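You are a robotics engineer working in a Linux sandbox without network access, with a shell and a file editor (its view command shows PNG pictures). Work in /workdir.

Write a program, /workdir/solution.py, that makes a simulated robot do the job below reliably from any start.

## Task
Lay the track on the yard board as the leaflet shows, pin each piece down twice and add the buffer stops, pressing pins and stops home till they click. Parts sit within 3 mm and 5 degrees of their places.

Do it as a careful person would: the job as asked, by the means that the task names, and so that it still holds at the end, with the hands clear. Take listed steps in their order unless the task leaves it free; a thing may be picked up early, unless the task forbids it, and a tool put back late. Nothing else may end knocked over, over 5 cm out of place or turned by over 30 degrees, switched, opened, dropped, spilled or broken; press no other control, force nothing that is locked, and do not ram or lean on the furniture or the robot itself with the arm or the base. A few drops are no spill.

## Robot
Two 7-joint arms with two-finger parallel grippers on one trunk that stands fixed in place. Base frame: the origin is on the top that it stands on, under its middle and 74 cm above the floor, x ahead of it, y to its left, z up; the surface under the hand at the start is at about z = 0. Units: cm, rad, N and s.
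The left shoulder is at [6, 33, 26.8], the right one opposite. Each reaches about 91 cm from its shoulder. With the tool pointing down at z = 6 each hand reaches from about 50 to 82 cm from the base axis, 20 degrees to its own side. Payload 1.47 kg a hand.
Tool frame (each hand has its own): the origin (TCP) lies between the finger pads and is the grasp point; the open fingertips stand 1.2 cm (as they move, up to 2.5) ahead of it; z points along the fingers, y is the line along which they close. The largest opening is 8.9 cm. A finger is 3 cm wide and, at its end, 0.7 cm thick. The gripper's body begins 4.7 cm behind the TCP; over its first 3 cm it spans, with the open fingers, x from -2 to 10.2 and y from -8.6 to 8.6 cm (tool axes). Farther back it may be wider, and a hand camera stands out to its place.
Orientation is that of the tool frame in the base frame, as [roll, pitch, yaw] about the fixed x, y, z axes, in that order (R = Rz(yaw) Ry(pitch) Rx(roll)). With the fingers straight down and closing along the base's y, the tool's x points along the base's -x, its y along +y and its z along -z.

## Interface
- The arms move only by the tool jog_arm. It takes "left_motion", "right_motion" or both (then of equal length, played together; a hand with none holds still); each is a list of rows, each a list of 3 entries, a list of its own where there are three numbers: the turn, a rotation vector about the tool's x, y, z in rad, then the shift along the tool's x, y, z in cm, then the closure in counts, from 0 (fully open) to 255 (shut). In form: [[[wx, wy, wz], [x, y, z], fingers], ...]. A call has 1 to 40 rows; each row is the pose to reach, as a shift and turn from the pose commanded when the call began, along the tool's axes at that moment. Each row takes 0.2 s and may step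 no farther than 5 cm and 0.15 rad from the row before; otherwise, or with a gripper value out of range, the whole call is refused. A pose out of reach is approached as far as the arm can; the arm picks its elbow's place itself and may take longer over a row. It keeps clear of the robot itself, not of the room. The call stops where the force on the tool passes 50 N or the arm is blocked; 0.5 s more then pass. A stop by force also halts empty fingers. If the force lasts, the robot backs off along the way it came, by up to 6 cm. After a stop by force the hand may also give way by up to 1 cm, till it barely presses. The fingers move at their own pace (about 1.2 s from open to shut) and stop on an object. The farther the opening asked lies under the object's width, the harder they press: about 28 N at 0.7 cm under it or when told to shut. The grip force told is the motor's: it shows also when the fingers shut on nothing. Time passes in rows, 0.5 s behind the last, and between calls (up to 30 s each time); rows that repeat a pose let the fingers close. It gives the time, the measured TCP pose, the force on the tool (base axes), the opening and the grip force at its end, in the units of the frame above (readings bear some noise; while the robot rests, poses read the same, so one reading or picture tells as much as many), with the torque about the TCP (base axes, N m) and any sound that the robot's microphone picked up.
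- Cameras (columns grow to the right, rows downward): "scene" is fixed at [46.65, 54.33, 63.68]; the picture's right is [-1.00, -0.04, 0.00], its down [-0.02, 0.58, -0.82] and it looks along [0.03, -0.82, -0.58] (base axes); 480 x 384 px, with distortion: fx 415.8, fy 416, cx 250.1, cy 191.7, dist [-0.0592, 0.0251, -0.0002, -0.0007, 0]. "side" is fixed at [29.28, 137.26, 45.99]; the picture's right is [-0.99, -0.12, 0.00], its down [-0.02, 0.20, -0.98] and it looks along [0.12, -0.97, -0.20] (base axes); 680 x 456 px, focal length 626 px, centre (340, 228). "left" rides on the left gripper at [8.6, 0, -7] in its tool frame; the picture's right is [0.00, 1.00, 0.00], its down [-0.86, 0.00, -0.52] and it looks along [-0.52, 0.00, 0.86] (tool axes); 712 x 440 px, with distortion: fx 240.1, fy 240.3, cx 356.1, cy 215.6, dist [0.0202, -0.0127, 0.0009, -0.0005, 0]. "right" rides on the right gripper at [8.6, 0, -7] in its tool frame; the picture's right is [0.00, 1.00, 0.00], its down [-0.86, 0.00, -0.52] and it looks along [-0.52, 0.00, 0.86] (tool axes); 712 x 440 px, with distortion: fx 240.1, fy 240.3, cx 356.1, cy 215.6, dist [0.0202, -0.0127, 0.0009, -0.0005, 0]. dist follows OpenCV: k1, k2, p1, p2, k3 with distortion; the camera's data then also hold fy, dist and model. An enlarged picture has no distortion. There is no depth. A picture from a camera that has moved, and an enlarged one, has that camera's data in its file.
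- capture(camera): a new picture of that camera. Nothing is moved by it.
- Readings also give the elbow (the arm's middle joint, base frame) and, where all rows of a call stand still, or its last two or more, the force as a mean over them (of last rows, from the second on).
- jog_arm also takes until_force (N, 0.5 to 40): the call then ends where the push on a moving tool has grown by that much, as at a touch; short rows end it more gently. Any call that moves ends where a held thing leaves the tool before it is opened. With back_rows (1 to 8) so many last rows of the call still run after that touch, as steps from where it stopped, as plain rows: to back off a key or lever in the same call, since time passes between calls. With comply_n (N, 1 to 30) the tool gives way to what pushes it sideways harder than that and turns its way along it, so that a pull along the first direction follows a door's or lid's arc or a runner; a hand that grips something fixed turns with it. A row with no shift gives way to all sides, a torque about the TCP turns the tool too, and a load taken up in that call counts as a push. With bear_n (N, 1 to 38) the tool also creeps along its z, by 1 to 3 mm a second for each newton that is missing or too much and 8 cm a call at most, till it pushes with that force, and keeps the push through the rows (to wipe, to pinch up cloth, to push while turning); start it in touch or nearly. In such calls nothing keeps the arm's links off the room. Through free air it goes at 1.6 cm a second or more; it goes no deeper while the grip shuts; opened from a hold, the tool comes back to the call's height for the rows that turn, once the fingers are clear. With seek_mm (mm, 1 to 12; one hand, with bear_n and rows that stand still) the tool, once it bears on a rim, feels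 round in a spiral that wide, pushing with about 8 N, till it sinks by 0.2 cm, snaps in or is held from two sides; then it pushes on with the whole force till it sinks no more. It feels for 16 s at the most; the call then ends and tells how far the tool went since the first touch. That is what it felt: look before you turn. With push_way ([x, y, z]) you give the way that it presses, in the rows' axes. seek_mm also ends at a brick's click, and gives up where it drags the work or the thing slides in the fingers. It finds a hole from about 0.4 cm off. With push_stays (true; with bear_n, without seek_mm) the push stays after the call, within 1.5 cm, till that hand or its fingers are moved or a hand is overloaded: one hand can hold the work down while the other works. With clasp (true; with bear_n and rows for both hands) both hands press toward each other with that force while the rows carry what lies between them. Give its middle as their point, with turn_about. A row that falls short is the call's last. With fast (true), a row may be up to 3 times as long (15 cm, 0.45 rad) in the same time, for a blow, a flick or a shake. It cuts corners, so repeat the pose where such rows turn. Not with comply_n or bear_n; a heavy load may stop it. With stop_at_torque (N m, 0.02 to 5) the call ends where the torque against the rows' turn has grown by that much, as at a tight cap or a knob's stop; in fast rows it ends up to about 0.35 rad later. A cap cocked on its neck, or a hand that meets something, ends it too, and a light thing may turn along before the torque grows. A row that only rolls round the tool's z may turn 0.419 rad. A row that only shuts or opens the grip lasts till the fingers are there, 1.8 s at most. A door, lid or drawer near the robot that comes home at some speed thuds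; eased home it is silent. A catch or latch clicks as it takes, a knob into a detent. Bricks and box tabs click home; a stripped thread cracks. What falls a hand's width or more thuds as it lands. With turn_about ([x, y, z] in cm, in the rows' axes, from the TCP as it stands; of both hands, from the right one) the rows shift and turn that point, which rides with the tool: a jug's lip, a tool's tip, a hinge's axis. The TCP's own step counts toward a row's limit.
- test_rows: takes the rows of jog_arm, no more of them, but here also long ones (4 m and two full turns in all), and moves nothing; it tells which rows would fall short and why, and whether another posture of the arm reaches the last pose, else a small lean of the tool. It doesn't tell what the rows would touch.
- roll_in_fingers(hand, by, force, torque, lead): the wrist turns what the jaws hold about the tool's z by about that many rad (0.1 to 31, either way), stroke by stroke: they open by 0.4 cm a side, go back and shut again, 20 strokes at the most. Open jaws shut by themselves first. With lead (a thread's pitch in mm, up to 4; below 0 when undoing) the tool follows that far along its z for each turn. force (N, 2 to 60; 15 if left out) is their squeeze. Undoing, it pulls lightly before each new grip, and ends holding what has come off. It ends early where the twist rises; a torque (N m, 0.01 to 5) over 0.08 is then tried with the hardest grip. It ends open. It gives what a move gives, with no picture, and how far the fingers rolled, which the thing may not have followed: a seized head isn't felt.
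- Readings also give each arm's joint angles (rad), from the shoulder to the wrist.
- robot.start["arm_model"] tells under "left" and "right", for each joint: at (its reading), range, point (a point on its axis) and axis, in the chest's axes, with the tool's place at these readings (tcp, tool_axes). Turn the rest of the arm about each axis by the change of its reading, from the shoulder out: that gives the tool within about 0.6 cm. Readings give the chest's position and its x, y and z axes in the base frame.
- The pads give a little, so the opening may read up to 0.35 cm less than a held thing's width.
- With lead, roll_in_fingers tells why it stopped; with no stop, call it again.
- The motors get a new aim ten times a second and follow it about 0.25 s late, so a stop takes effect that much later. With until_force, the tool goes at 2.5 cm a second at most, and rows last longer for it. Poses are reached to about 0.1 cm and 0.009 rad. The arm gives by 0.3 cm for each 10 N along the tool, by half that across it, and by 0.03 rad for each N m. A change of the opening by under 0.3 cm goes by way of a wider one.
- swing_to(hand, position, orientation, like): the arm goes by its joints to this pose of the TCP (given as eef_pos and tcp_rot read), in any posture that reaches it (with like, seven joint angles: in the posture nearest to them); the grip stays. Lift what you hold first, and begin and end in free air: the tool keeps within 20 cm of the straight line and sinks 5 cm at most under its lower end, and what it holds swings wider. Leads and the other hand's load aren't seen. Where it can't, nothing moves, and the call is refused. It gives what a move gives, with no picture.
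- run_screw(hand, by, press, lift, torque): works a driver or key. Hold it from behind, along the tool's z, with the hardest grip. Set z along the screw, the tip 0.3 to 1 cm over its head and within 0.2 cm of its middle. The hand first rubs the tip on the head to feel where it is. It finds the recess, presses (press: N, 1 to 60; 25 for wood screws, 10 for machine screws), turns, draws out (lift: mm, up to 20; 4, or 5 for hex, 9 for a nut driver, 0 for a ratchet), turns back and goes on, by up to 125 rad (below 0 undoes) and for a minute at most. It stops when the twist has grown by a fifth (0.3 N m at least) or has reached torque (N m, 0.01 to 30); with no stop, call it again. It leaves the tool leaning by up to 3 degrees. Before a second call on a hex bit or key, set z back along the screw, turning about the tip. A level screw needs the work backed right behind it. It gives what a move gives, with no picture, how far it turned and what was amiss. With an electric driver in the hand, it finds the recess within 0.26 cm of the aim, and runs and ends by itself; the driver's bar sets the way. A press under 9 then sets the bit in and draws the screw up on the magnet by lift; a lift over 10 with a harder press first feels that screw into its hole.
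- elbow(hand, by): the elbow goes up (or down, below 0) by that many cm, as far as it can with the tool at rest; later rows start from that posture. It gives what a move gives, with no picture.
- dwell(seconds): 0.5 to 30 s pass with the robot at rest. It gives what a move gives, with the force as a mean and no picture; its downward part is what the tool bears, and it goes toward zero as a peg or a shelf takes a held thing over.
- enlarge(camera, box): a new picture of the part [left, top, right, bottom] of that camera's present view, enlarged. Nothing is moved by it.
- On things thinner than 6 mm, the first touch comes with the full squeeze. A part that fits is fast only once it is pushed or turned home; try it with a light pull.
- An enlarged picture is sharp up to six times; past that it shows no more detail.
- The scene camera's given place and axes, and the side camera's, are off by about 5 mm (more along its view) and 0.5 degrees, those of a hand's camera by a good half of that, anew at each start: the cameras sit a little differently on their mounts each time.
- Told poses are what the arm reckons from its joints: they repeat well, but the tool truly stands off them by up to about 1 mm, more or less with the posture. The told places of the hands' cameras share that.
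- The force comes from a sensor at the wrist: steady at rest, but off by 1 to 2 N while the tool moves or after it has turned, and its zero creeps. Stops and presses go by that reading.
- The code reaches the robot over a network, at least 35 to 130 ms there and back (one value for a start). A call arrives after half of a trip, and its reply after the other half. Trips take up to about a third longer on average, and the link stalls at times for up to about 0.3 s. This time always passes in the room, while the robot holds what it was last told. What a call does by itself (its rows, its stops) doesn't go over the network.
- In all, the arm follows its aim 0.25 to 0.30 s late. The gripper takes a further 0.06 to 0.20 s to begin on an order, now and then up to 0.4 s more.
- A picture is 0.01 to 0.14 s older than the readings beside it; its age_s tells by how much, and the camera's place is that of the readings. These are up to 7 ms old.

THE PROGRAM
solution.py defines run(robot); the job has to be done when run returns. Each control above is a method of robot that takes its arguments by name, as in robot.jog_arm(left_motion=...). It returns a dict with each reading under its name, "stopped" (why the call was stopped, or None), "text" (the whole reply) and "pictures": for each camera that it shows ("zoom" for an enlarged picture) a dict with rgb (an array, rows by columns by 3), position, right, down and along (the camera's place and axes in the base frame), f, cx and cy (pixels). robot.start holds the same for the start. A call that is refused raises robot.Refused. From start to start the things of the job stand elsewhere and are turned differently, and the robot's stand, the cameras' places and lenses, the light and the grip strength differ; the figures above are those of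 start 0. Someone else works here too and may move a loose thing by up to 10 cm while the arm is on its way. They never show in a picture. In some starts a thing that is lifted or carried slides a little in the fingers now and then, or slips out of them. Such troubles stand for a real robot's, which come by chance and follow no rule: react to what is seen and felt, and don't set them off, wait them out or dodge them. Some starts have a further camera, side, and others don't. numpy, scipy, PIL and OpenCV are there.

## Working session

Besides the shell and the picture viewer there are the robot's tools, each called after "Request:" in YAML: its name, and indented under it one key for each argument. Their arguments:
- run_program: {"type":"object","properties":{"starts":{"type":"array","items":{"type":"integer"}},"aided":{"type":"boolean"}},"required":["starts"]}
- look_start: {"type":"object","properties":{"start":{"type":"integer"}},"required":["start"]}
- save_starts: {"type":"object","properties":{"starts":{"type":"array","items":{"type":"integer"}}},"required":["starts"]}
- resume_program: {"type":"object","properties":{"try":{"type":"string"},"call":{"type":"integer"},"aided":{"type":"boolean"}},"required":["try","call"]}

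Start 0 reads:
time: 0.0
left_eef_pos: [38.75, -5.56, 30.64]
left_tcp_rot: [-3.141, 0.0, -3.141]
left_force: [0.0, 0.0, 0.0]
left_torque: [0.0, 0.0, 0.0]
left_grip_width: 8.88
left_grip_force: 0.1
left_joint angles: [0.81, 0.091, 0.059, 1.707, -0.005, 1.344, -2.271]
left_elbow: [11.21, 27.09, 55.49]
right_eef_pos: [30.62, -44.63, 27.46]
right_tcp_rot: [3.142, 0.0, -3.142]
right_force: [0.0, 0.0, 0.0]
right_torque: [0.0, 0.0, 0.0]
right_grip_width: 8.88
right_grip_force: 0.0
right_joint angles: [-0.956, -0.791, 0.379, 2.51, 0.271, 1.393, 2.409]
right_elbow: [-2.4, -17.6, 50.9]
chest position: [0.0, -0.0, 26.82]
chest axes: [[1.0, 0.0004, 0.0], [-0.0004, 1.0, 0.0], [0.0, 0.0, 1.0]]
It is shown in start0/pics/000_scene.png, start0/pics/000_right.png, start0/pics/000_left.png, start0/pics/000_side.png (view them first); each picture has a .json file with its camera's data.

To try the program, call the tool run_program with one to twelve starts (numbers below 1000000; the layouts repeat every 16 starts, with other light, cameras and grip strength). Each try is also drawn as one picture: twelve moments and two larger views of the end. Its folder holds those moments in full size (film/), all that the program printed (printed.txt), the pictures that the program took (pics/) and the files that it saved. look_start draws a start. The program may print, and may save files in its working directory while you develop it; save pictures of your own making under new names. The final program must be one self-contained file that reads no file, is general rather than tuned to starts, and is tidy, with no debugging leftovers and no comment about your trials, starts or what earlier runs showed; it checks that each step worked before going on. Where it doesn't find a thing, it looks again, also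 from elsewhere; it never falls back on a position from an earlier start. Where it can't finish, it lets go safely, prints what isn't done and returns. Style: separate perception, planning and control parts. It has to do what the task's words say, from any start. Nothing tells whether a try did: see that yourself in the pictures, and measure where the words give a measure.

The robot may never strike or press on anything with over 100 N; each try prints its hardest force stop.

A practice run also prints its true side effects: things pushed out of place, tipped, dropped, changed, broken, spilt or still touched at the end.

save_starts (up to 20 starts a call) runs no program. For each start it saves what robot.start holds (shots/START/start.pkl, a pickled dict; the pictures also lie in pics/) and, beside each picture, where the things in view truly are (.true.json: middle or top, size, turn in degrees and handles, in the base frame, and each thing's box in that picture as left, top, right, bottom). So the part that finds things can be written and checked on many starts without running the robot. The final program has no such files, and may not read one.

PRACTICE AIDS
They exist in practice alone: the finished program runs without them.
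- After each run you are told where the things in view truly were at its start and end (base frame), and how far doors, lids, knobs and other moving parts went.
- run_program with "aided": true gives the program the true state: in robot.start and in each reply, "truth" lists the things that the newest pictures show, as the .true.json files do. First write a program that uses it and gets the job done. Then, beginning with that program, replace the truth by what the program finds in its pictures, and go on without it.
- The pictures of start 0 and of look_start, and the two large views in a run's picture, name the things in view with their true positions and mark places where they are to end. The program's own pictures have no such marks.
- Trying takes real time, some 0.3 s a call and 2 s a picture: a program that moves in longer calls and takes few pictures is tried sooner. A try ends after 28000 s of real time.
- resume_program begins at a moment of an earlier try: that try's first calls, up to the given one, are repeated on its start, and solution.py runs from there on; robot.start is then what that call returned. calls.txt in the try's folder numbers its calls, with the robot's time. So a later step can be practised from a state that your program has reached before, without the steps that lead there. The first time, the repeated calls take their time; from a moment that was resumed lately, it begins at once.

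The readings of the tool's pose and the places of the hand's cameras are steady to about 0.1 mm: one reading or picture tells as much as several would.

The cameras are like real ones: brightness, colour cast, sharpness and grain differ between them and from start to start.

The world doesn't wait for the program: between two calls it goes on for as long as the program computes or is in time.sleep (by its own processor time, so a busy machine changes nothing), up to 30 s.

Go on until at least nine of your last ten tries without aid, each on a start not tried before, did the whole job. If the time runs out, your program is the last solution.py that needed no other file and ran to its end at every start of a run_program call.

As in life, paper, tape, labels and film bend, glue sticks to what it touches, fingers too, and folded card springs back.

```bash
cd /workdir; ls -laR . | head -50; cat start0/pics/*.json; nproc; free -g; python3 -V
```

```text
.:
total 16
drwxr-xr-x  4 agent agent 4096 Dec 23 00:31 .
drwxr-xr-x 22 root  root  4096 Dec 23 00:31 ..
drwxr-xr-x  2 agent agent 4096 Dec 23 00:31 pics
drwxr-xr-x  3 agent agent 4096 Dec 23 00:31 start0

./pics:
total 8
drwxr-xr-x 2 agent agent 4096 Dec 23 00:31 .
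drwxr-xr-x 4 agent agent 4096 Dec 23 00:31 ..

./start0:
total 12
drwxr-xr-x 3 agent agent 4096 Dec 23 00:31 .
drwxr-xr-x 4 agent agent 4096 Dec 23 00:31 ..
drwxr-xr-x 2 agent agent 4096 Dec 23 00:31 pics

./start0/pics:
total 1520
drwxr-xr-x 2 agent agent   4096 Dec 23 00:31 .
drwxr-xr-x 3 agent agent   4096 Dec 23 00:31 ..
-rw-r--r-- 1 agent agent    271 Jan  1  1970 000_left.json
-rw-r--r-- 1 agent agent 404817 Jan  1  1970 000_left.png
-rw-r--r-- 1 agent agent    274 Jan  1  1970 000_right.json
-rw-r--r-- 1 agent agent 464776 Jan  1  1970 000_right.png
-rw-r--r-- 1 agent agent    275 Jan  1  1970 000_scene.json
-rw-r--r-- 1 agent agent 257468 Jan  1  1970 000_scene.png
-rw-r--r-- 1 agent agent    197 Jan  1  1970 000_side.json
-rw-r--r-- 1 agent agent 399591 Jan  1  1970 000_side.png
{"position": [30.12, -5.55, 37.7], "right": [-0.0007, 1.0, -0.0002], "down": [0.8556, 0.0007, 0.5177], "along": [0.5177, 0.0002, -0.8556], "f": 240.1, "cx": 356.1, "cy": 215.6, "fy": 240.3, "dist": [0.0202, -0.0127, 0.0009, -0.0005, 0], "model": "radial", "age_s": 0.095}{"position": [21.98, -44.73, 34.48], "right": [-0.0003, 1.0, -0.0005], "down": [0.8554, 0.0005, 0.5179], "along": [0.5179, -0.0003, -0.8554], "f": 240.1, "cx": 356.1, "cy": 215.6, "fy": 240.3, "dist": [0.0202, -0.0127, 0.0009, -0.0005, 0], "model": "radial", "age_s": 0.094}{"position": [46.65, 54.33, 63.68], "right": [-0.9993, -0.0371, 0.0], "down": [-0.0214, 0.578, -0.8157], "along": [0.0302, -0.8152, -0.5784], "f": 415.8, "cx": 250.1, "cy": 191.7, "fy": 416.0, "dist": [-0.0592, 0.0251, -0.0002, -0.0007, 0], "model": "radial", "age_s": 0.097}{"position": [29.28, 137.26, 45.99], "right": [-0.9928, -0.1194, 0.0], "down": [-0.0235, 0.1952, -0.9805], "along": [0.1171, -0.9735, -0.1966], "f": 626.4, "cx": 340.0, "cy": 228.0,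 "age_s": 0.104}2
               total        used        free      shared  buff/cache   available
Mem:               3           0           3           0           0           3
Swap:              0           0           0
Python 3.13.15
```

View /workdir/start0/pics/000_scene.png

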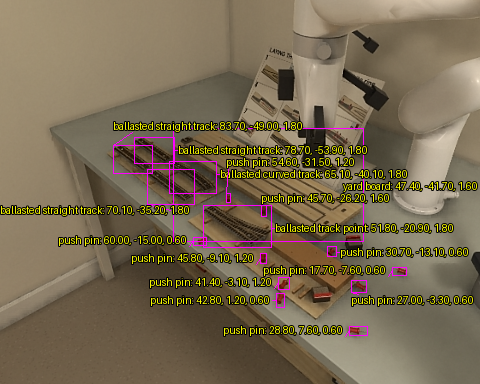

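View /workdir/start0/pics/000_right.png

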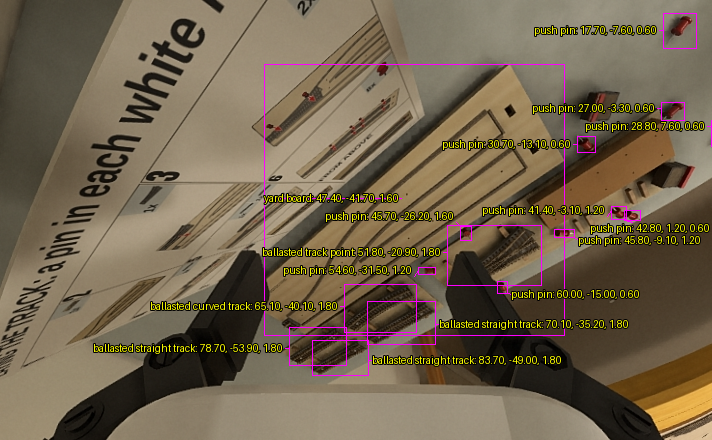

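View /workdir/start0/pics/000_left.png

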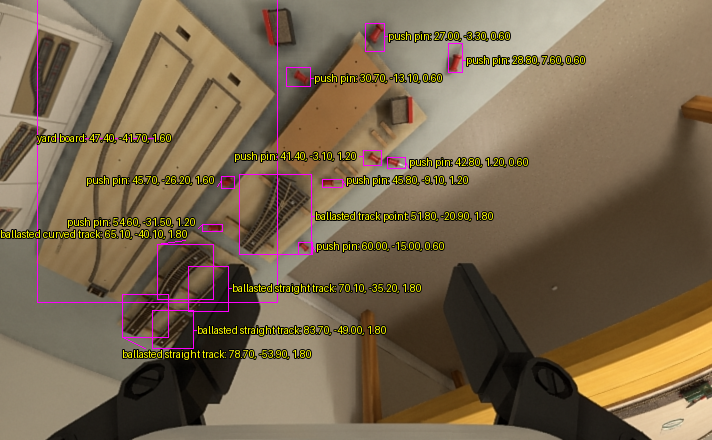

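View /workdir/start0/pics/000_side.png

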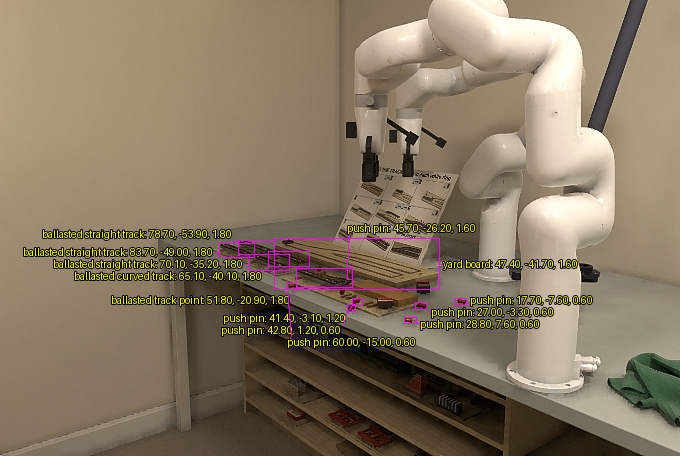

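Request:
save_starts:
  starts: [0,1,2,3,4,5,6,7,8,9,10,11,12,13,14,15]

```text
shots/0: start.pkl, pics/000_scene.true.json, pics/000_right.true.json, pics/000_left.true.json, pics/000_side.true.json
shots/1: start.pkl, pics/000_scene.true.json, pics/000_right.true.json, pics/000_left.true.json, pics/000_side.true.json
shots/2: start.pkl, pics/000_scene.true.json, pics/000_right.true.json, pics/000_left.true.json, pics/000_side.true.json
shots/3: start.pkl, pics/000_scene.true.json, pics/000_right.true.json, pics/000_left.true.json, pics/000_side.true.json
shots/4: start.pkl, pics/000_scene.true.json, pics/000_right.true.json, pics/000_left.true.json, pics/000_side.true.json
shots/5: start.pkl, pics/000_scene.true.json, pics/000_right.true.json, pics/000_left.true.json, pics/000_side.true.json
shots/6: start.pkl, pics/000_scene.true.json, pics/000_right.true.json, pics/000_left.true.json, pics/000_side.true.json
shots/7: start.pkl, pics/000_scene.true.json, pics/000_right.true.json, pics/000_left.true.json, pics/000_side.true.json
shots/8: start.pkl, pics/000_scene.true.json, pics/000_right.true.json, pics/000_left.true.json, pics/000_side.true.json
shots/9: start.pkl, pics/000_scene.true.json, pics/000_right.true.json, pics/000_left.true.json, pics/000_side.true.json
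shots/10: start.pkl, pics/000_scene.true.json, pics/000_right.true.json, pics/000_left.true.json, pics/000_side.true.json
shots/11: start.pkl, pics/000_scene.true.json, pics/000_right.true.json, pics/000_left.true.json, pics/000_side.true.json
shots/12: start.pkl, pics/000_scene.true.json, pics/000_right.true.json, pics/000_left.true.json, pics/000_side.true.json
shots/13: start.pkl, pics/000_scene.true.json, pics/000_right.true.json, pics/000_left.true.json, pics/000_side.true.json
shots/14: start.pkl, pics/000_scene.true.json, pics/000_right.true.json, pics/000_left.true.json, pics/000_side.true.json
shots/15: start.pkl, pics/000_scene.true.json, pics/000_right.true.json, pics/000_left.true.json, pics/000_side.true.json
```

```bash
cd /workdir; ls shots/0/pics; cat shots/0/pics/000_left.true.json; echo; python3 -c "
import pickle
s=pickle.load(open('shots/0/start.pkl','rb'))
for k,v in s.items():
    if k=='pictures':
        for c,p in v.items(): print(c,{a:(b if a!='rgb' else b.shape) for a,b in p.items()})
    else: print(k,v)
"
```

```text
000_left.json
000_left.png
000_left.true.json
000_right.json
000_right.png
000_right.true.json
000_scene.json
000_scene.png
000_scene.true.json
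000_side.json
000_side.png
000_side.true.json
{"time_s": 0.0, "things": [{"name": "yard board", "centre": [47.4, -41.7, 1.6], "size": [57.0, 16.0, 3.2], "yaw": 135.0, "tilt": 0, "foot_top_z": [0.0, 3.2], "box": [37, -25, 277, 302]}, {"name": "ballasted track point", "centre": [51.8, -20.9, 1.8], "size": [17.2, 6.5, 1.1], "yaw": 135.0, "tilt": 0, "foot_top_z": [1.3, 2.4], "box": [239, 174, 311, 254]}, {"name": "ballasted straight track", "centre": [83.7, -49.0, 1.8], "size": [16.7, 3.3, 1.1], "yaw": 134.0, "tilt": 0, "foot_top_z": [1.3, 2.4], "box": [152, 310, 193, 348]}, {"name": "ballasted straight track", "centre": [70.1, -35.2, 1.8], "size": [16.7, 3.3, 1.1], "yaw": 134.0, "tilt": 0, "foot_top_z": [1.3, 2.4], "box": [188, 266, 228, 311]}, {"name": "ballasted curved track", "centre": [65.1, -40.1, 1.8], "size": [17.7, 4.1, 1.1], "yaw": 134.0, "tilt": 0, "foot_top_z": [1.3, 2.4], "box": [157, 244, 213, 299]}, {"name": "ballasted straight track", "centre": [78.7, -53.9, 1.8], "size": [16.7, 3.3, 1.1], "yaw": 134.0, "tilt": 0, "foot_top_z": [1.3, 2.4], "box": [122, 294, 168, 337]}, {"name": "push pin", "centre": [17.7, -7.6, 0.6], "size": [1.2, 1.2, 3.2], "yaw": -118.0, "tilt": 90, "foot_top_z": [0.0, 1.2]}, {"name": "push pin", "centre": [27.0, -3.3, 0.6], "size": [1.2, 1.2, 3.2], "yaw": -128.0, "tilt": 92, "foot_top_z": [-0.2, 1.4], "box": [365, 23, 384, 51]}, {"name": "push pin", "centre": [41.4, -3.1, 1.2], "size": [1.2, 1.2, 3.2], "yaw": 147.0, "tilt": 90, "foot_top_z": [0.4, 1.9], "box": [363, 150, 381, 165]}, {"name": "push pin", "centre": [28.8, 7.6, 0.6], "size": [1.2, 1.2, 3.2], "yaw": 78.0, "tilt": 90, "foot_top_z": [0.0, 1.2], "box": [448, 43, 462, 72]}, {"name": "push pin", "centre": [42.8, 1.2, 0.6], "size": [1.2, 1.2, 3.2], "yaw": -20.0, "tilt": 90, "foot_top_z":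 [0.0, 1.2], "box": [387, 157, 405, 168]}, {"name": "push pin", "centre": [60.0, -15.0, 0.6], "size": [1.2, 1.2, 3.2], "yaw": -55.0, "tilt": 90, "foot_top_z": [0.0, 1.2], "box": [298, 242, 312, 254]}, {"name": "push pin", "centre": [30.7, -13.1, 0.6], "size": [1.2, 1.2, 3.2], "yaw": 147.0, "tilt": 90, "foot_top_z": [-0.2, 1.3], "box": [286, 67, 310, 86]}, {"name": "push pin", "centre": [45.7, -26.2, 1.6], "size": [1.2, 1.2, 3.2], "yaw": 5.0, "tilt": 180, "foot_top_z": [0.0, 3.2], "box": [221, 176, 234, 188]}, {"name": "push pin", "centre": [54.6, -31.5, 1.2], "size": [1.2, 1.2, 3.2], "yaw": -177.0, "tilt": 90, "foot_top_z": [0.4, 1.9], "box": [202, 224, 222, 231]}, {"name": "push pin", "centre": [45.8, -9.1, 1.2], "size": [1.2, 1.2, 3.2], "yaw": 0.0, "tilt": 90, "foot_top_z": [0.4, 1.9], "box": [322, 179, 342, 187]}]}
stopped None
text time: 0.0
left_eef_pos: [38.75, -5.56, 30.64]
left_tcp_rot: [-3.141, 0.0, -3.141]
left_force: [0.0, 0.0, 0.0]
left_torque: [0.0, 0.0, 0.0]
left_grip_width: 8.88
left_grip_force: 0.1
left_joint angles: [0.81, 0.091, 0.059, 1.707, -0.005, 1.344, -2.271]
left_elbow: [11.21, 27.09, 55.49]
right_eef_pos: [30.62, -44.63, 27.46]
right_tcp_rot: [3.142, 0.0, -3.142]
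right_force: [0.0, 0.0, 0.0]
right_torque: [0.0, 0.0, 0.0]
right_grip_width: 8.88
right_grip_force: 0.0
right_joint angles: [-0.956, -0.791, 0.379, 2.51, 0.271, 1.393, 2.409]
right_elbow: [-2.4, -17.6, 50.9]
chest position: [0.0, -0.0, 26.82]
chest axes: [[1.0, 0.0004, 0.0], [-0.0004, 1.0, 0.0], [0.0, 0.0, 1.0]]
time 0.0
left_eef_pos [38.75, -5.56, 30.64]
left_tcp_rot [-3.141, 0.0, -3.141]
left_force [0.0, 0.0, 0.0]
left_torque [0.0, 0.0, 0.0]
left_grip_width 8.88
left_grip_force 0.1
left_joint angles [0.81, 0.091, 0.059, 1.707, -0.005, 1.344, -2.271]
left_elbow [11.21, 27.09, 55.49]
right_eef_pos [30.62, -44.63, 27.46]
right_tcp_rot [3.142, 0.0, -3.142]
right_force [0.0, 0.0, 0.0]
right_torque [0.0, 0.0, 0.0]
right_grip_width 8.88
right_grip_force 0.0
right_joint angles [-0.956, -0.791, 0.379, 2.51, 0.271, 1.393, 2.409]
right_elbow [-2.4, -17.6, 50.9]
chest position [0.0, -0.0, 26.82]
chest axes [[1.0, 0.0004, 0.0], [-0.0004, 1.0, 0.0], [0.0, 0.0, 1.0]]
scene {'position': array([46.65, 54.33, 63.68]), 'right': array([-0.9993, -0.0371,  0.    ]), 'down': array([-0.0214,  0.578 , -0.8157]), 'along': array([ 0.0302, -0.8152, -0.5784]), 'f': 415.8, 'cx': 250.1, 'cy': 191.7, 'fy': 416.0, 'dist': array([-0.0592,  0.0251, -0.0002, -0.0007,  0.    ]), 'model': 'radial', 'age_s': 0.097, 'rgb': (384, 480, 3)}
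right {'position': array([ 21.98, -44.73,  34.48]), 'right': array([-3.e-04,  1.e+00, -5.e-04]), 'down': array([8.554e-01, 5.000e-04, 5.179e-01]), 'along': array([ 5.179e-01, -3.000e-04, -8.554e-01]), 'f': 240.1, 'cx': 356.1, 'cy': 215.6, 'fy': 240.3, 'dist': array([ 0.0202, -0.0127,  0.0009, -0.0005,  0.    ]), 'model': 'radial', 'age_s': 0.094, 'rgb': (440, 712, 3)}
left {'position': array([30.12, -5.55, 37.7 ]), 'right': array([-7.e-04,  1.e+00, -2.e-04]), 'down': array([8.556e-01, 7.000e-04, 5.177e-01]), 'along': array([ 5.177e-01,  2.000e-04, -8.556e-01]), 'f': 240.1, 'cx': 356.1, 'cy': 215.6, 'fy': 240.3, 'dist': array([ 0.0202, -0.0127,  0.0009, -0.0005,  0.    ]), 'model': 'radial', 'age_s': 0.095, 'rgb': (440, 712, 3)}
side {'position': array([ 29.28, 137.26,  45.99]), 'right': array([-0.9928, -0.1194,  0.    ]), 'down': array([-0.0235,  0.1952, -0.9805]), 'along': array([ 0.1171, -0.9735, -0.1966]), 'f': 626.4, 'cx': 340.0, 'cy': 228.0, 'age_s': 0.104, 'rgb': (456, 680, 3)}
arm_model {'left': {'at': [0.81018, 0.09163, 0.05986, 1.70746, -0.00559, 1.34321, -2.27032], 'range': [[-3.05433, 3.05433], [-2.02458, 2.05949], [-3.05433, 3.05433], [-0.05236, 3.15905], [-3.05433, 3.05433], [-1.65806, 3.10669], [-3.05433, 3.05433]], 'point': [[6.0, 33.0, 0.0], [6.0, 33.0, 0.0], [7.85, 31.06, 29.18], [11.22, 27.06, 28.7], [33.87, 0.23, 28.5], [33.87, 0.23, 28.5], [38.76, -5.58, 18.8]], 'axis': [[0.0, 0.0, -1.0], [0.7244, 0.6894, 0.0], [-0.0631, 0.0663, -0.9958], [0.7641, 0.645, -0.0055], [-0.6274, 0.7451, 0.2262], [0.765, 0.6441, 0.0], [0.0003, -0.0004, 1.0]], 'slides': [False, False, False, False, False, False, False], 'tcp': [38.76, -5.58, 3.82], 'tool_axes': [[-1.0, -0.0002, 0.0003], [-0.0002, 1.0, 0.0004], [-0.0003, 0.0004, -1.0]]}, 'right': {'at': [-0.95696, -0.79151, 0.37856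, 2.51013, 0.27035, 1.3933, 2.40855], 'range': [[-3.05433, 3.05433], [-2.02458, 2.05949], [-3.05433, 3.05433], [-0.05236, 3.15905], [-3.05433, 3.05433], [-1.65806, 3.10669], [-3.05433, 3.05433]], 'point': [[6.0, -33.0, 0.0], [6.0, -33.0, 0.0], [-6.01, -15.96, 20.6], [-2.44, -17.65, 24.07], [24.96, -39.56, 25.35], [24.96, -39.56, 25.35], [30.61, -44.65, 15.65]], 'axis': [[0.0, 0.0, 1.0], [0.8175, 0.576, 0.0], [-0.4097, 0.5816, 0.7028], [0.61, 0.7475, -0.2629], [0.7311, -0.6589, -0.177], [0.6695, 0.7429, -0.0001], [-0.0004, 0.0002, -1.0]], 'slides': [False, False, False, False, False, False, False], 'tcp': [30.6, -44.64, 0.67], 'tool_axes': [[-1.0, 0.0004, 0.0004], [0.0004, 1.0, 0.0002], [-0.0004, 0.0002, -1.0]]}}
```

```bash
cd /workdir; mkdir -p v; python3 -c "
from PIL import Image
import os
for cam,(w,h) in dict(scene=(480,384)).items():
    im=Image.new('RGB',(w*4,h*4))
    for i in range(16):
        p=f'shots/{i}/pics/000_{cam}.png'
        if os.path.exists(p): im.paste(Image.open(p),((i%4)*w,(i//4)*h))
    im.save(f'v/all_{cam}.png')
"; pip list 2>/dev/null; which gcc g++ cc
```

```text
which: no gcc in (/usr/local/sbin:/usr/local/bin:/usr/sbin:/usr/bin:/sbin:/bin)
which: no g++ in (/usr/local/sbin:/usr/local/bin:/usr/sbin:/usr/bin:/sbin:/bin)
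which: no cc in (/usr/local/sbin:/usr/local/bin:/usr/sbin:/usr/bin:/sbin:/bin)
```

View /workdir/v/all_scene.png

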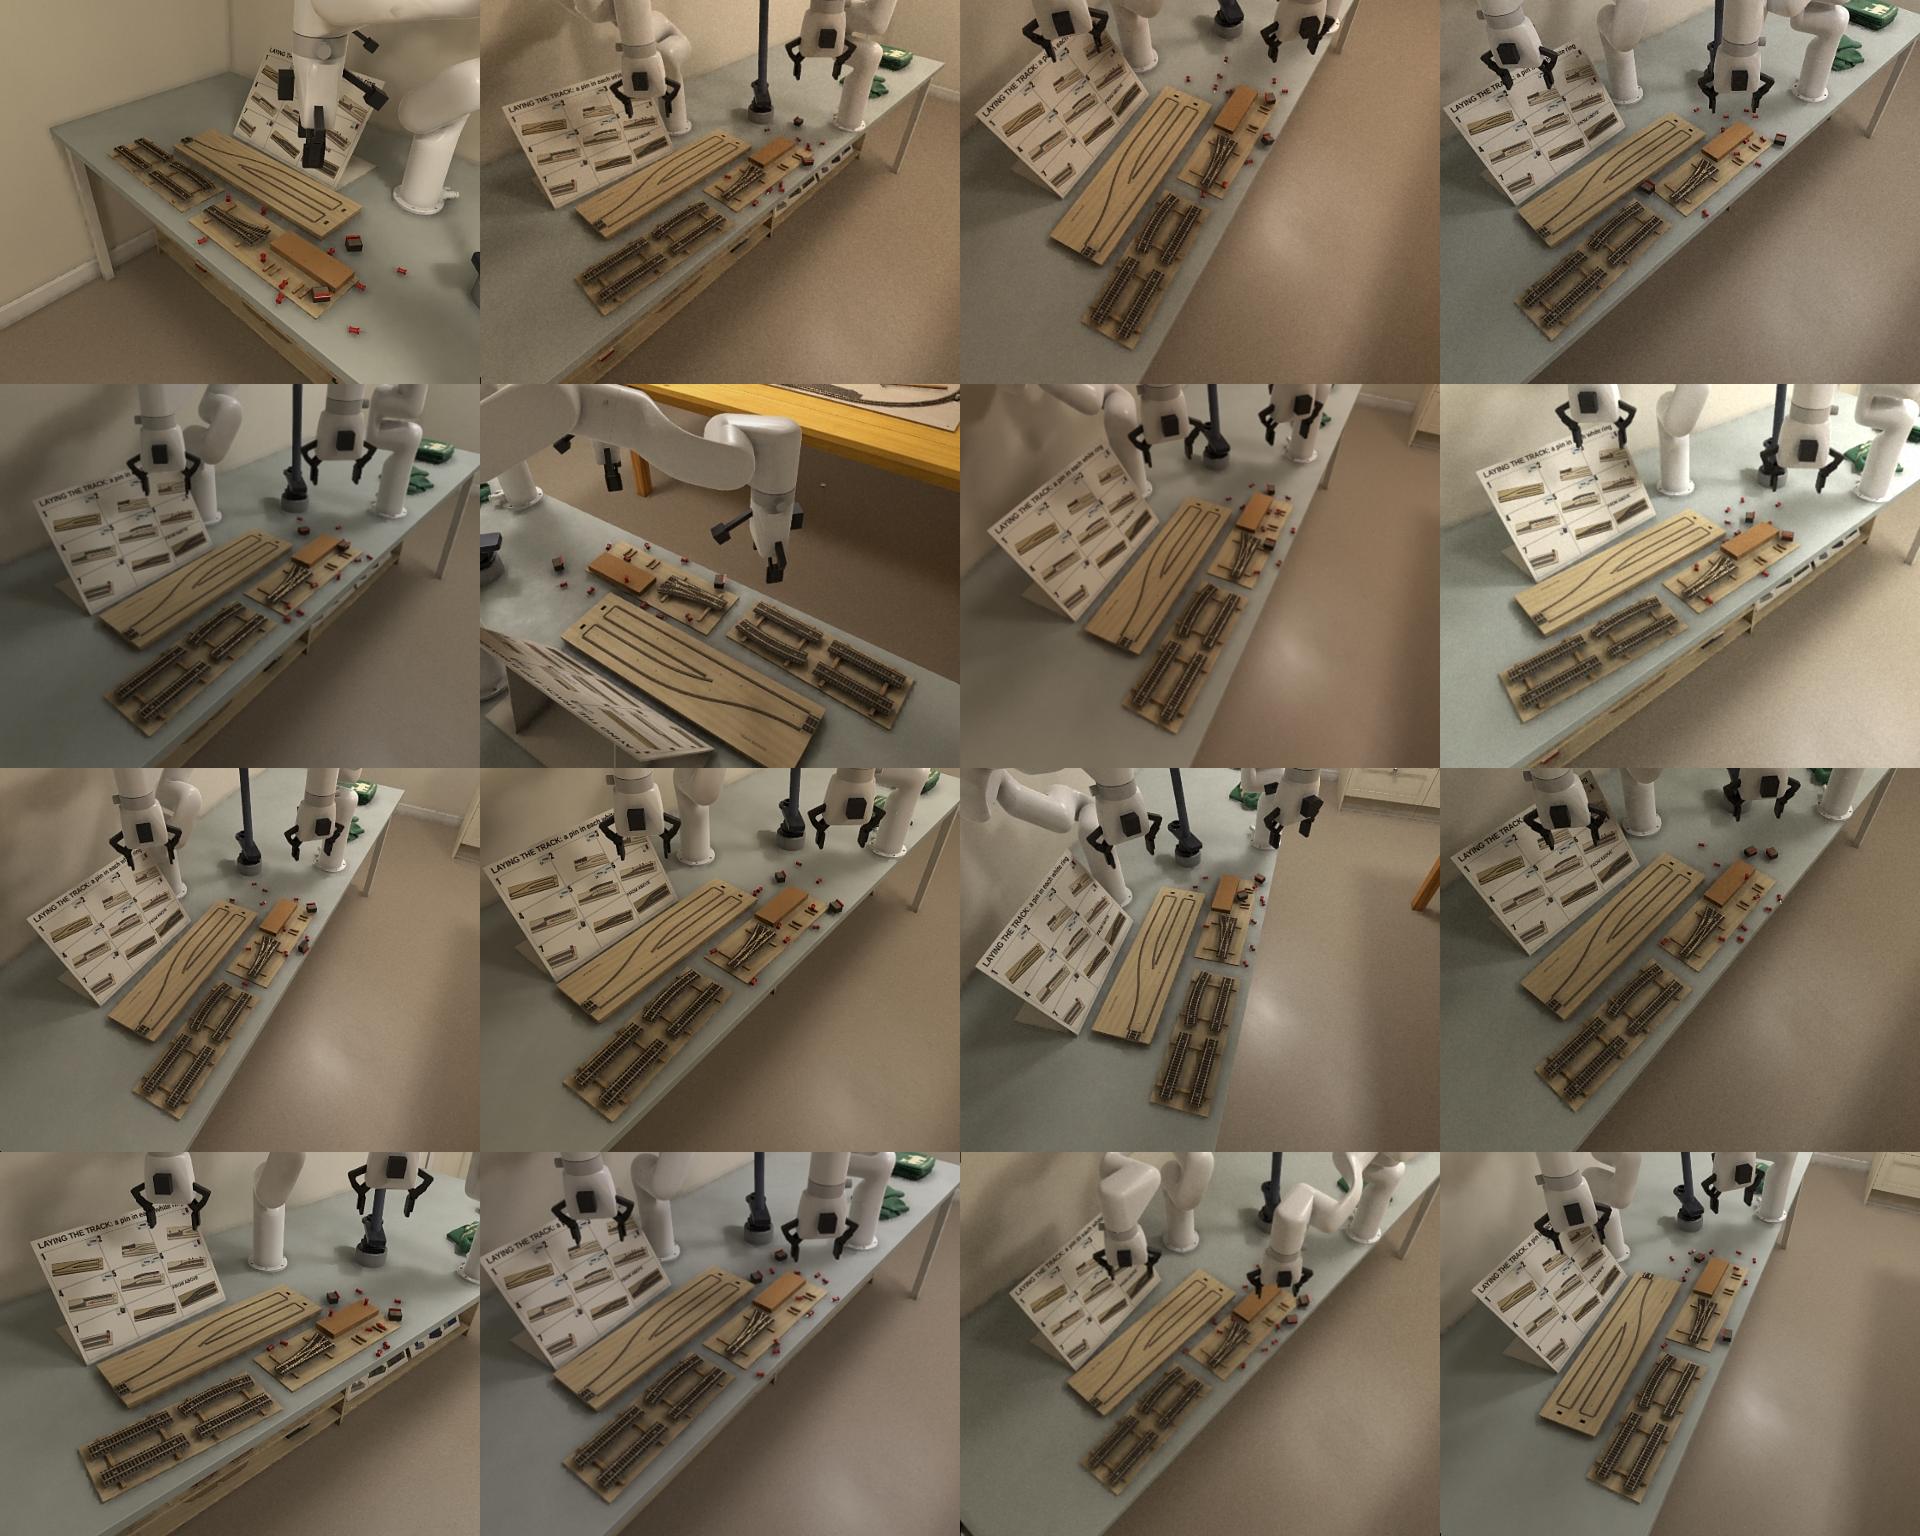

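```bash
cd /workdir; cat > tr.py <<'E'
import json,glob,pickle,sys
def truth(i):
    d={}
    for f in glob.glob(f'shots/{i}/pics/*.true.json'):
        for t in json.load(open(f))['things']:
            t.pop('box',None)
            d[(t['name'],tuple(t.get('centre',t.get('top',[]))))]=t
    return [d[k] for k in sorted(d)]
if __name__=='__main__':
  for i in map(int,sys.argv[1:]):
    s=pickle.load(open(f'shots/{i}/start.pkl','rb'))
    print('==',i,s['left_eef_pos'],s['right_eef_pos'],s['left_tcp_rot'],s['right_tcp_rot'],s['chest position'],list(s['pictures']),s['pictures']['scene']['position'])
    for t in truth(i):
        if t['name']=='push pin': continue
        print('  ',t['name'][-14:],t['centre'],t['size'],t['yaw'],t['tilt'],{k:v for k,v in t.items() if k not in('name','centre','size','yaw','tilt','foot_top_z')})
    print('   pins',[(*t['centre'],t['tilt']) for t in truth(i) if t['name']=='push pin'])
E
python3 tr.py $(seq 0 15); python3 -c "
import numpy,scipy,cv2,PIL;print(numpy.__version__,scipy.__version__,cv2.__version__,PIL.__version__)
import matplotlib"
```

```text
== 0 [38.75, -5.56, 30.64] [30.62, -44.63, 27.46] [-3.141, 0.0, -3.141] [3.142, 0.0, -3.142] [0.0, -0.0, 26.82] ['scene', 'right', 'left', 'side'] [46.65 54.33 63.68]
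   d curved track [65.1, -40.1, 1.8] [17.7, 4.1, 1.1] 134.0 0 {}
   straight track [70.1, -35.2, 1.8] [16.7, 3.3, 1.1] 134.0 0 {}
   straight track [78.7, -53.9, 1.8] [16.7, 3.3, 1.1] 134.0 0 {}
   straight track [83.7, -49.0, 1.8] [16.7, 3.3, 1.1] 134.0 0 {}
   ed track point [51.8, -20.9, 1.8] [17.2, 6.5, 1.1] 135.0 0 {}
   yard board [47.4, -41.7, 1.6] [57.0, 16.0, 3.2] 135.0 0 {}
   pins [(17.7, -7.6, 0.6, 90), (27.0, -3.3, 0.6, 92), (28.8, 7.6, 0.6, 90), (30.7, -13.1, 0.6, 90), (41.4, -3.1, 1.2, 90), (42.8, 1.2, 0.6, 90), (45.7, -26.2, 1.6, 180), (45.8, -9.1, 1.2, 90), (54.6, -31.5, 1.2, 90), (60.0, -15.0, 0.6, 90)]
== 1 [38.24, 8.49, 33.54] [41.0, -34.18, 25.29] [-3.141, 0.0, -3.14] [-3.14, 0.001, -3.141] [-0.02, 0.01, 26.8] ['scene', 'right', 'left', 'side'] [125.13 -16.33  68.91]
   d curved track [56.4, -27.1, 1.8] [17.7, 4.1, 1.1] 132.0 0 {}
   straight track [61.6, -22.4, 1.8] [16.7, 3.3, 1.1] 132.0 0 {}
   straight track [69.5, -41.4, 1.8] [16.7, 3.3, 1.1] 132.0 0 {}
   straight track [74.7, -36.7, 1.8] [16.7, 3.3, 1.1] 132.0 0 {}
   ed track point [41.2, -10.3, 1.8] [17.2, 6.5, 1.1] 135.0 0 {}
   yard board [36.8, -31.1, 1.6] [57.0, 16.0, 3.2] 135.0 0 {}
   pins [(10.1, 0.7, 0.6, 90), (16.0, 11.5, 0.6, 90), (19.4, 18.9, 0.6, 90), (19.9, 14.6, 0.6, 90), (24.5, 14.4, 1.2, 90), (37.8, -14.7, 1.2, 90), (42.0, 1.7, 1.6, 180), (44.1, 0.9, 0.6, 90), (44.8, -2.2, 0.6, 90), (49.1, -6.3, 0.6, 90)]
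== 2 [46.27, -0.94, 30.75] [36.93, -48.57, 35.21] [-3.14, -0.002, -3.14] [-3.14, -0.002, 3.139] [0.01, 0.01, 26.8] ['scene', 'right', 'left', 'side'] [111.41 -41.26  96.41]
   d curved track [65.8, -40.7, 1.8] [17.7, 4.1, 1.1] 136.0 0 {}
   straight track [70.6, -35.6, 1.8] [16.7, 3.3, 1.1] 136.0 0 {}
   straight track [79.9, -54.1, 1.8] [16.7, 3.3, 1.1] 136.0 0 {}
   straight track [84.7, -49.0, 1.8] [16.7, 3.3, 1.1] 136.0 0 {}
   ed track point [51.8, -20.9, 1.8] [17.2, 6.5, 1.1] 135.0 0 {}
   yard board [47.4, -41.7, 1.6] [57.0, 16.0, 3.2] 135.0 0 {}
   pins [(15.0, -5.9, 0.6, 90), (20.0, -19.9, 0.6, 90), (21.6, -9.4, 0.6, 90), (25.8, -12.8, 0.6, 90), (28.1, -9.7, 0.6, 90), (28.5, 6.0, 0.6, 90), (32.9, 8.7, 0.6, 90), (54.4, -10.7, 0.6, 90), (59.4, -20.4, 1.2, 90), (61.5, -27.3, 0.6, 90)]
== 3 [46.29, -0.21, 25.76] [42.15, -48.57, 30.54] [-3.141, 0.0, -3.14] [-3.142, 0.0, -3.142] [0.01, -0.01, 26.81] ['scene', 'right', 'left', 'side'] [119.9  -12.22  83.25]
   d curved track [63.3, -29.9, 1.8] [17.7, 4.1, 1.1] 139.0 0 {}
   straight track [67.9, -24.6, 1.8] [16.7, 3.3, 1.1] 139.0 0 {}
   straight track [78.0, -42.5, 1.8] [16.7, 3.3, 1.1] 139.0 0 {}
   straight track [82.6, -37.2, 1.8] [16.7, 3.3, 1.1] 139.0 0 {}
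   ed track point [48.2, -10.3, 1.8] [17.2, 6.5, 1.1] 135.0 0 {}
   yard board [43.9, -31.1, 1.6] [57.0, 16.0, 3.2] 135.0 0 {}
   pins [(16.2, -8.5, 0.6, 90), (16.8, 9.7, 0.6, 90), (19.6, 1.0, 0.6, 90), (19.6, 12.2, 0.6, 90), (25.5, 0.2, 0.6, 90), (30.8, 12.0, 1.2, 90), (31.6, 7.5, 1.2, 90), (37.7, 2.8, 1.2, 90), (42.0, 10.2, 0.6, 90), (60.0, -6.6, 0.6, 90)]
== 4 [46.25, 0.1, 29.77] [40.41, -39.34, 25.95] [-3.141, 0.0, -3.141] [3.136, 0.0, -3.14] [0.01, 0.01, 26.8] ['scene', 'right', 'left', 'side'] [134.29 -25.93  65.48]
   d curved track [62.5, -28.6, 1.8] [17.7, 4.1, 1.1] 137.0 0 {}
   straight track [67.4, -23.5, 1.8] [16.7, 3.3, 1.1] 137.0 0 {}
   straight track [76.6, -41.9, 1.8] [16.7, 3.3, 1.1] 137.0 0 {}
   straight track [81.4, -36.9, 1.8] [16.7, 3.3, 1.1] 137.0 0 {}
   ed track point [48.2, -10.3, 1.8] [17.2, 6.5, 1.1] 135.0 0 {}
   yard board [43.9, -31.1, 1.6] [57.0, 16.0, 3.2] 135.0 0 {}
   pins [(10.7, 0.6, 0.6, 90), (17.0, 12.4, 0.6, 90), (26.3, 10.0, 0.6, 92), (35.3, 16.1, 0.6, 90), (37.2, 13.3, 0.6, 90), (45.4, 4.7, 1.6, 180), (48.9, -2.3, 1.2, 90), (56.5, -11.0, 1.3, 95), (59.8, -7.8, 0.6, 90), (61.7, -11.2, 0.6, 90)]
== 5 [38.83, -5.35, 27.95] [66.51, -33.04, 21.63] [3.14, 0.0, 3.142] [3.141, 0.002, -3.142] [0.02, 0.02, 26.81] ['scene', 'right', 'left', 'side'] [ 45.65 -93.4   80.2 ]
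   d curved track [67.1, -38.2, 1.8] [17.7, 4.1, 1.1] 132.0 0 {}
   straight track [72.3, -33.5, 1.8] [16.7, 3.3, 1.1] 132.0 0 {}
   straight track [80.1, -52.6, 1.8] [16.7, 3.3, 1.1] 132.0 0 {}
   straight track [85.3, -47.9, 1.8] [16.7, 3.3, 1.1] 132.0 0 {}
   ed track point [51.8, -20.9, 1.8] [17.2, 6.5, 1.1] 135.0 0 {}
   yard board [47.4, -41.7, 1.6] [57.0, 16.0, 3.2] 135.0 0 {}
   pins [(20.3, -9.5, 0.6, 90), (27.5, -13.6, 0.6, 90), (32.7, 3.7, 0.6, 90), (36.9, -3.3, 1.2, 90), (37.1, -13.4, 2.5, 0), (41.1, -20.0, 0.7, 93), (42.8, 1.7, 0.6, 90), (44.5, -25.5, 0.6, 90), (50.8, -27.8, 1.2, 90), (52.9, -7.2, 0.6, 90)]
== 6 [38.86, 4.44, 31.45] [37.89, -26.55, 31.52] [-3.14, 0.0, 3.142] [3.141, 0.002, -3.139] [0.02, 0.0, 26.82] ['scene', 'right', 'left', 'side'] [114.18 -42.89  81.37]
   d curved track [62.1, -28.5, 1.8] [17.7, 4.1, 1.1] 133.0 0 {}
   straight track [67.1, -23.7, 1.8] [16.7, 3.3, 1.1] 133.0 0 {}
   straight track [75.4, -42.6, 1.8] [16.7, 3.3, 1.1] 133.0 0 {}
   straight track [80.5, -37.7, 1.8] [16.7, 3.3, 1.1] 133.0 0 {}
   ed track point [48.2, -10.3, 1.8] [17.2, 6.5, 1.1] 135.0 0 {}
   yard board [43.9, -31.1, 1.6] [57.0, 16.0, 3.2] 135.0 0 {}
   pins [(17.6, 7.4, 0.6, 90), (22.1, -4.6, 0.6, 90), (27.8, 15.3, 0.6, 90), (27.9, -1.7, 0.6, 90), (33.1, 6.5, 1.2, 90), (35.9, 8.4, 1.7, 90), (39.6, 0.8, 1.2, 90), (44.2, 9.1, 0.6, 90), (54.8, -1.5, 0.6, 90), (55.9, -8.0, 1.2, 90)]
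== 7 [49.24, -2.28, 26.98] [43.76, -45.52, 33.57] [3.141, 0.0, -3.142] [3.141, 0.0, -3.14] [-0.01, -0.02, 26.82] ['scene', 'right', 'left', 'side'] [130.19 -20.35  72.05]
   d curved track [66.6, -38.9, 1.8] [17.7, 4.1, 1.1] 131.0 0 {}
   straight track [71.9, -34.4, 1.8] [16.7, 3.3, 1.1] 131.0 0 {}
   straight track [79.2, -53.7, 1.8] [16.7, 3.3, 1.1] 131.0 0 {}
   straight track [84.5, -49.1, 1.8] [16.7, 3.3, 1.1] 131.0 0 {}
   ed track point [51.8, -20.9, 1.8] [17.2, 6.5, 1.1] 135.0 0 {}
   yard board [47.4, -41.7, 1.6] [57.0, 16.0, 3.2] 135.0 0 {}
   pins [(14.2, -10.6, 0.6, 90), (16.2, 0.1, 0.6, 90), (18.9, -15.1, 0.6, 90), (26.5, -14.9, 0.6, 90), (26.9, -3.5, 0.6, 92), (31.9, -13.2, 0.6, 90), (35.5, -15.4, 0.6, 90), (47.4, -23.9, 1.2, 90), (48.5, -6.6, 0.6, 92), (60.6, -19.8, 1.2, 90)]
== 8 [38.5, 7.42, 29.26] [37.74, -36.55, 34.07] [3.141, -0.004, -3.136] [3.141, 0.0, -3.14] [-0.0, 0.01, 26.82] ['scene', 'right', 'left', 'side'] [121.78 -34.78  86.11]
   d curved track [62.5, -29.1, 1.8] [17.7, 4.1, 1.1] 135.0 0 {}
   straight track [67.5, -24.2, 1.8] [16.7, 3.3, 1.1] 135.0 0 {}
   straight track [76.2, -42.8, 1.8] [16.7, 3.3, 1.1] 135.0 0 {}
   straight track [81.2, -37.9, 1.8] [16.7, 3.3, 1.1] 135.0 0 {}
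   ed track point [48.2, -10.3, 1.8] [17.2, 6.5, 1.1] 135.0 0 {}
   yard board [43.9, -31.1, 1.6] [57.0, 16.0, 3.2] 135.0 0 {}
   pins [(10.9, -2.0, 0.6, 90), (16.5, 2.0, 0.6, 90), (18.3, -11.1, 0.6, 90), (22.8, -1.0, 0.6, 90), (24.3, 11.7, 0.6, 90), (37.7, 1.4, 1.2, 90), (43.7, 7.2, 0.6, 90), (43.9, -13.7, 1.2, 90), (50.2, -2.3, 1.2, 90), (57.5, -17.2, 0.6, 90)]
== 9 [46.33, 0.19, 27.76] [46.02, -44.37, 26.76] [3.141, 0.0, -3.14] [-3.142, 0.0, -3.14] [0.01, 0.0, 26.8] ['scene', 'right', 'left', 'side'] [132.04 -33.29  78.82]
   d curved track [66.7, -40.3, 1.8] [17.7, 4.1, 1.1] 140.0 0 {}
   straight track [71.2, -35.0, 1.8] [16.7, 3.3, 1.1] 140.0 0 {}
   straight track [81.5, -52.9, 1.8] [16.7, 3.3, 1.1] 140.0 0 {}
   straight track [86.0, -47.5, 1.8] [16.7, 3.3, 1.1] 140.0 0 {}
   ed track point [51.8, -20.9, 1.8] [17.2, 6.5, 1.1] 135.0 0 {}
   yard board [47.4, -41.7, 1.6] [57.0, 16.0, 3.2] 135.0 0 {}
   pins [(13.1, -0.3, 0.6, 90), (23.1, 5.0, 0.6, 90), (26.1, -14.0, 0.6, 90), (27.7, -15.9, 0.6, 90), (37.0, -0.4, 1.7, 90), (43.6, -11.3, 1.2, 90), (44.9, -0.6, 0.6, 90), (49.5, -10.0, 1.2, 90), (53.0, -30.5, 1.2, 90), (62.6, -20.5, 0.6, 90)]
== 10 [45.95, 5.47, 34.44] [33.74, -31.72, 35.28] [-3.142, 0.0, -3.142] [3.141, 0.0, -3.142] [0.01, -0.01, 26.81] ['scene', 'right', 'left', 'side'] [101.42 -51.19  84.63]
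   d curved track [56.9, -28.4, 1.8] [17.7, 4.1, 1.1] 135.0 0 {}
   straight track [61.9, -23.5, 1.8] [16.7, 3.3, 1.1] 135.0 0 {}
   straight track [70.5, -42.2, 1.8] [16.7, 3.3, 1.1] 135.0 0 {}
   straight track [75.5, -37.3, 1.8] [16.7, 3.3, 1.1] 135.0 0 {}
   ed track point [41.2, -10.3, 1.8] [17.2, 6.5, 1.1] 135.0 0 {}
   yard board [36.8, -31.1, 1.6] [57.0, 16.0, 3.2] 135.0 0 {}
   pins [(13.0, -0.7, 0.6, 90), (16.1, -5.1, 0.6, 90), (17.6, 7.0, 1.2, 90), (27.8, 11.4, 1.3, 96), (33.7, 10.6, 0.6, 90), (34.3, -13.0, 1.2, 90), (36.1, 9.8, 0.6, 90), (40.0, 2.2, 0.6, 91), (49.0, -4.4, 0.6, 90), (53.0, -9.8, 0.6, 90)]
== 11 [38.74, -5.79, 28.82] [42.08, -48.33, 28.29] [-3.141, 0.0, 3.141] [-3.142, 0.0, -3.141] [-0.02, -0.01, 26.8] ['scene', 'right', 'left', 'side'] [113.14 -32.09  91.3 ]
   d curved track [67.2, -39.0, 1.8] [17.7, 4.1, 1.1] 132.0 0 {}
   straight track [72.4, -34.3, 1.8] [16.7, 3.3, 1.1] 132.0 0 {}
   straight track [80.1, -53.5, 1.8] [16.7, 3.3, 1.1] 132.0 0 {}
   straight track [85.3, -48.8, 1.8] [16.7, 3.3, 1.1] 132.0 0 {}
   ed track point [51.8, -20.9, 1.8] [17.2, 6.5, 1.1] 135.0 0 {}
   yard board [47.4, -41.7, 1.6] [57.0, 16.0, 3.2] 135.0 0 {}
   pins [(18.5, -14.4, 0.6, 90), (27.8, -11.0, 0.6, 90), (35.6, -4.4, 2.4, 0), (42.1, -3.3, 1.2, 90), (43.1, 4.1, 0.6, 90), (45.7, -0.6, 0.6, 90), (52.3, -7.8, 0.6, 90), (53.2, -29.8, 1.2, 90), (54.4, -15.6, 1.2, 90), (54.5, -10.3, 0.6, 90)]
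== 12 [38.75, -5.77, 32.69] [42.49, -51.31, 28.79] [-3.141, 0.0, -3.14] [3.141, 0.0, -3.14] [-0.0, -0.02, 26.79] ['scene', 'right', 'left', 'side'] [132.54 -23.4   69.49]
   d curved track [67.4, -38.4, 1.8] [17.7, 4.1, 1.1] 131.0 0 {}
   straight track [72.7, -33.8, 1.8] [16.7, 3.3, 1.1] 131.0 0 {}
   straight track [80.2, -53.1, 1.8] [16.7, 3.3, 1.1] 131.0 0 {}
   straight track [85.4, -48.5, 1.8] [16.7, 3.3, 1.1] 131.0 0 {}
   ed track point [51.8, -20.9, 1.8] [17.2, 6.5, 1.1] 135.0 0 {}
   yard board [47.4, -41.7, 1.6] [57.0, 16.0, 3.2] 135.0 0 {}
   pins [(21.1, -4.6, 0.6, 90), (24.7, 6.1, 0.6, 90), (30.2, -4.3, 2.5, 0), (36.6, -13.9, 2.5, 0), (39.1, -0.5, 1.5, 90), (39.9, -3.4, 1.2, 90), (45.7, 0.1, 0.6, 90), (47.6, -2.1, 0.6, 90), (48.3, -24.7, 1.2, 90), (49.5, -28.1, 1.2, 90)]
== 13 [45.89, 5.69, 22.21] [41.53, -42.67, 27.58] [3.14, -0.002, 3.141] [3.141, 0.0, -3.141] [0.03, -0.01, 26.82] ['scene', 'right', 'left', 'side'] [128.88 -22.14  76.12]
   d curved track [62.3, -28.8, 1.8] [17.7, 4.1, 1.1] 137.0 0 {}
   straight track [67.0, -23.6, 1.8] [16.7, 3.3, 1.1] 137.0 0 {}
   straight track [76.5, -42.0, 1.8] [16.7, 3.3, 1.1] 137.0 0 {}
   straight track [81.2, -36.9, 1.8] [16.7, 3.3, 1.1] 137.0 0 {}
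   ed track point [48.2, -10.3, 1.8] [17.2, 6.5, 1.1] 135.0 0 {}
   yard board [43.9, -31.1, 1.6] [57.0, 16.0, 3.2] 135.0 0 {}
   pins [(20.2, 1.0, 0.6, 90), (22.7, 9.2, 0.6, 90), (24.0, 14.8, 0.6, 90), (26.8, 15.6, 0.6, 90), (35.4, 5.5, 1.2, 90), (36.6, 15.9, 0.6, 90), (42.1, 7.5, 0.6, 90), (52.8, -2.8, 0.6, 67), (55.2, -4.5, 0.6, 90), (62.3, -8.0, 0.6, 90)]
== 14 [49.19, -7.55, 22.27] [44.59, -45.93, 27.33] [3.141, 0.0, -3.141] [3.14, 0.0, -3.141] [-0.01, 0.01, 26.8] ['scene', 'right', 'left', 'side'] [128.85 -31.13 120.99]
   d curved track [66.1, -40.3, 1.8] [17.7, 4.1, 1.1] 138.0 0 {}
   straight track [70.7, -35.1, 1.8] [16.7, 3.3, 1.1] 138.0 0 {}
   straight track [80.6, -53.2, 1.8] [16.7, 3.3, 1.1] 138.0 0 {}
   straight track [85.2, -48.0, 1.8] [16.7, 3.3, 1.1] 138.0 0 {}
   ed track point [51.8, -20.9, 1.8] [17.2, 6.5, 1.1] 135.0 0 {}
   yard board [47.4, -41.7, 1.6] [57.0, 16.0, 3.2] 135.0 0 {}
   pins [(20.1, -7.6, 0.6, 90), (29.2, -11.9, 0.6, 90), (41.3, -17.9, 1.2, 90), (41.9, -23.5, 0.6, 90), (46.5, -3.7, 0.6, 67), (46.7, -23.1, 1.2, 90), (51.0, -5.3, 0.6, 90), (52.3, -32.7, 0.6, 90), (53.8, -8.6, 0.6, 90), (59.3, -16.3, 1.6, 180)]
== 15 [38.9, -4.58, 31.8] [39.02, -44.44, 30.97] [3.141, 0.0, -3.14] [3.141, -0.001, -3.14] [-0.02, 0.0, 26.8] ['scene', 'right', 'left', 'side'] [114.92 -48.08  82.87]
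   d curved track [63.9, -36.1, 1.8] [17.7, 4.1, 1.1] 134.0 0 {}
   straight track [68.9, -31.3, 1.8] [16.7, 3.3, 1.1] 134.0 0 {}
   straight track [77.3, -50.1, 1.8] [16.7, 3.3, 1.1] 134.0 0 {}
   straight track [82.4, -45.3, 1.8] [16.7, 3.3, 1.1] 134.0 0 {}
   ed track point [48.3, -17.4, 1.8] [17.2, 6.5, 1.1] 135.0 0 {}
   yard board [47.0, -41.6, 1.6] [57.0, 16.0, 3.2] -43.0 0 {}
   pins [(16.4, -6.0, 0.6, 90), (18.0, -14.3, 0.6, 90), (18.8, 0.9, 0.6, 90), (24.0, 9.6, 0.6, 90), (24.9, -11.0, 0.6, 90), (28.2, -14.2, 0.6, 90), (28.9, 12.6, 0.6, 90), (32.0, 4.4, 1.2, 90), (37.9, 4.5, 0.6, 90), (53.2, -30.9, 0.6, 90)]
2.3.5 1.16.1 4.12.0 12.3.0Traceback (most recent call last):
  File "<string>", line 3, in <module>
    import matplotlib
ModuleNotFoundError: No module named 'matplotlib'
```

```bash
cd /workdir; cat > solution.py <<'E'
def run(robot):
    print(robot.start.get('truth'))
    r=robot.enlarge(camera='scene',box=[20,50,230,220])
    print(r['text']); print({k:(v if k!='rgb' else v.shape) for k,v in r['pictures']['zoom'].items()})
    for b in ([25,80,105,150],[90,65,170,135],[145,50,225,120],[45,130,125,215],[105,110,185,190],[155,100,235,170]):
        robot.enlarge(camera='scene',box=b)
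    for b in ([80,200,160,264],[250,130,330,194],[320,130,410,210],[260,175,340,239],[170,210,280,290],[80,250,200,340]):
        robot.enlarge(camera='scene',box=b)
    print([a for a in dir(robot)])
E
```

```text
(no output)
```

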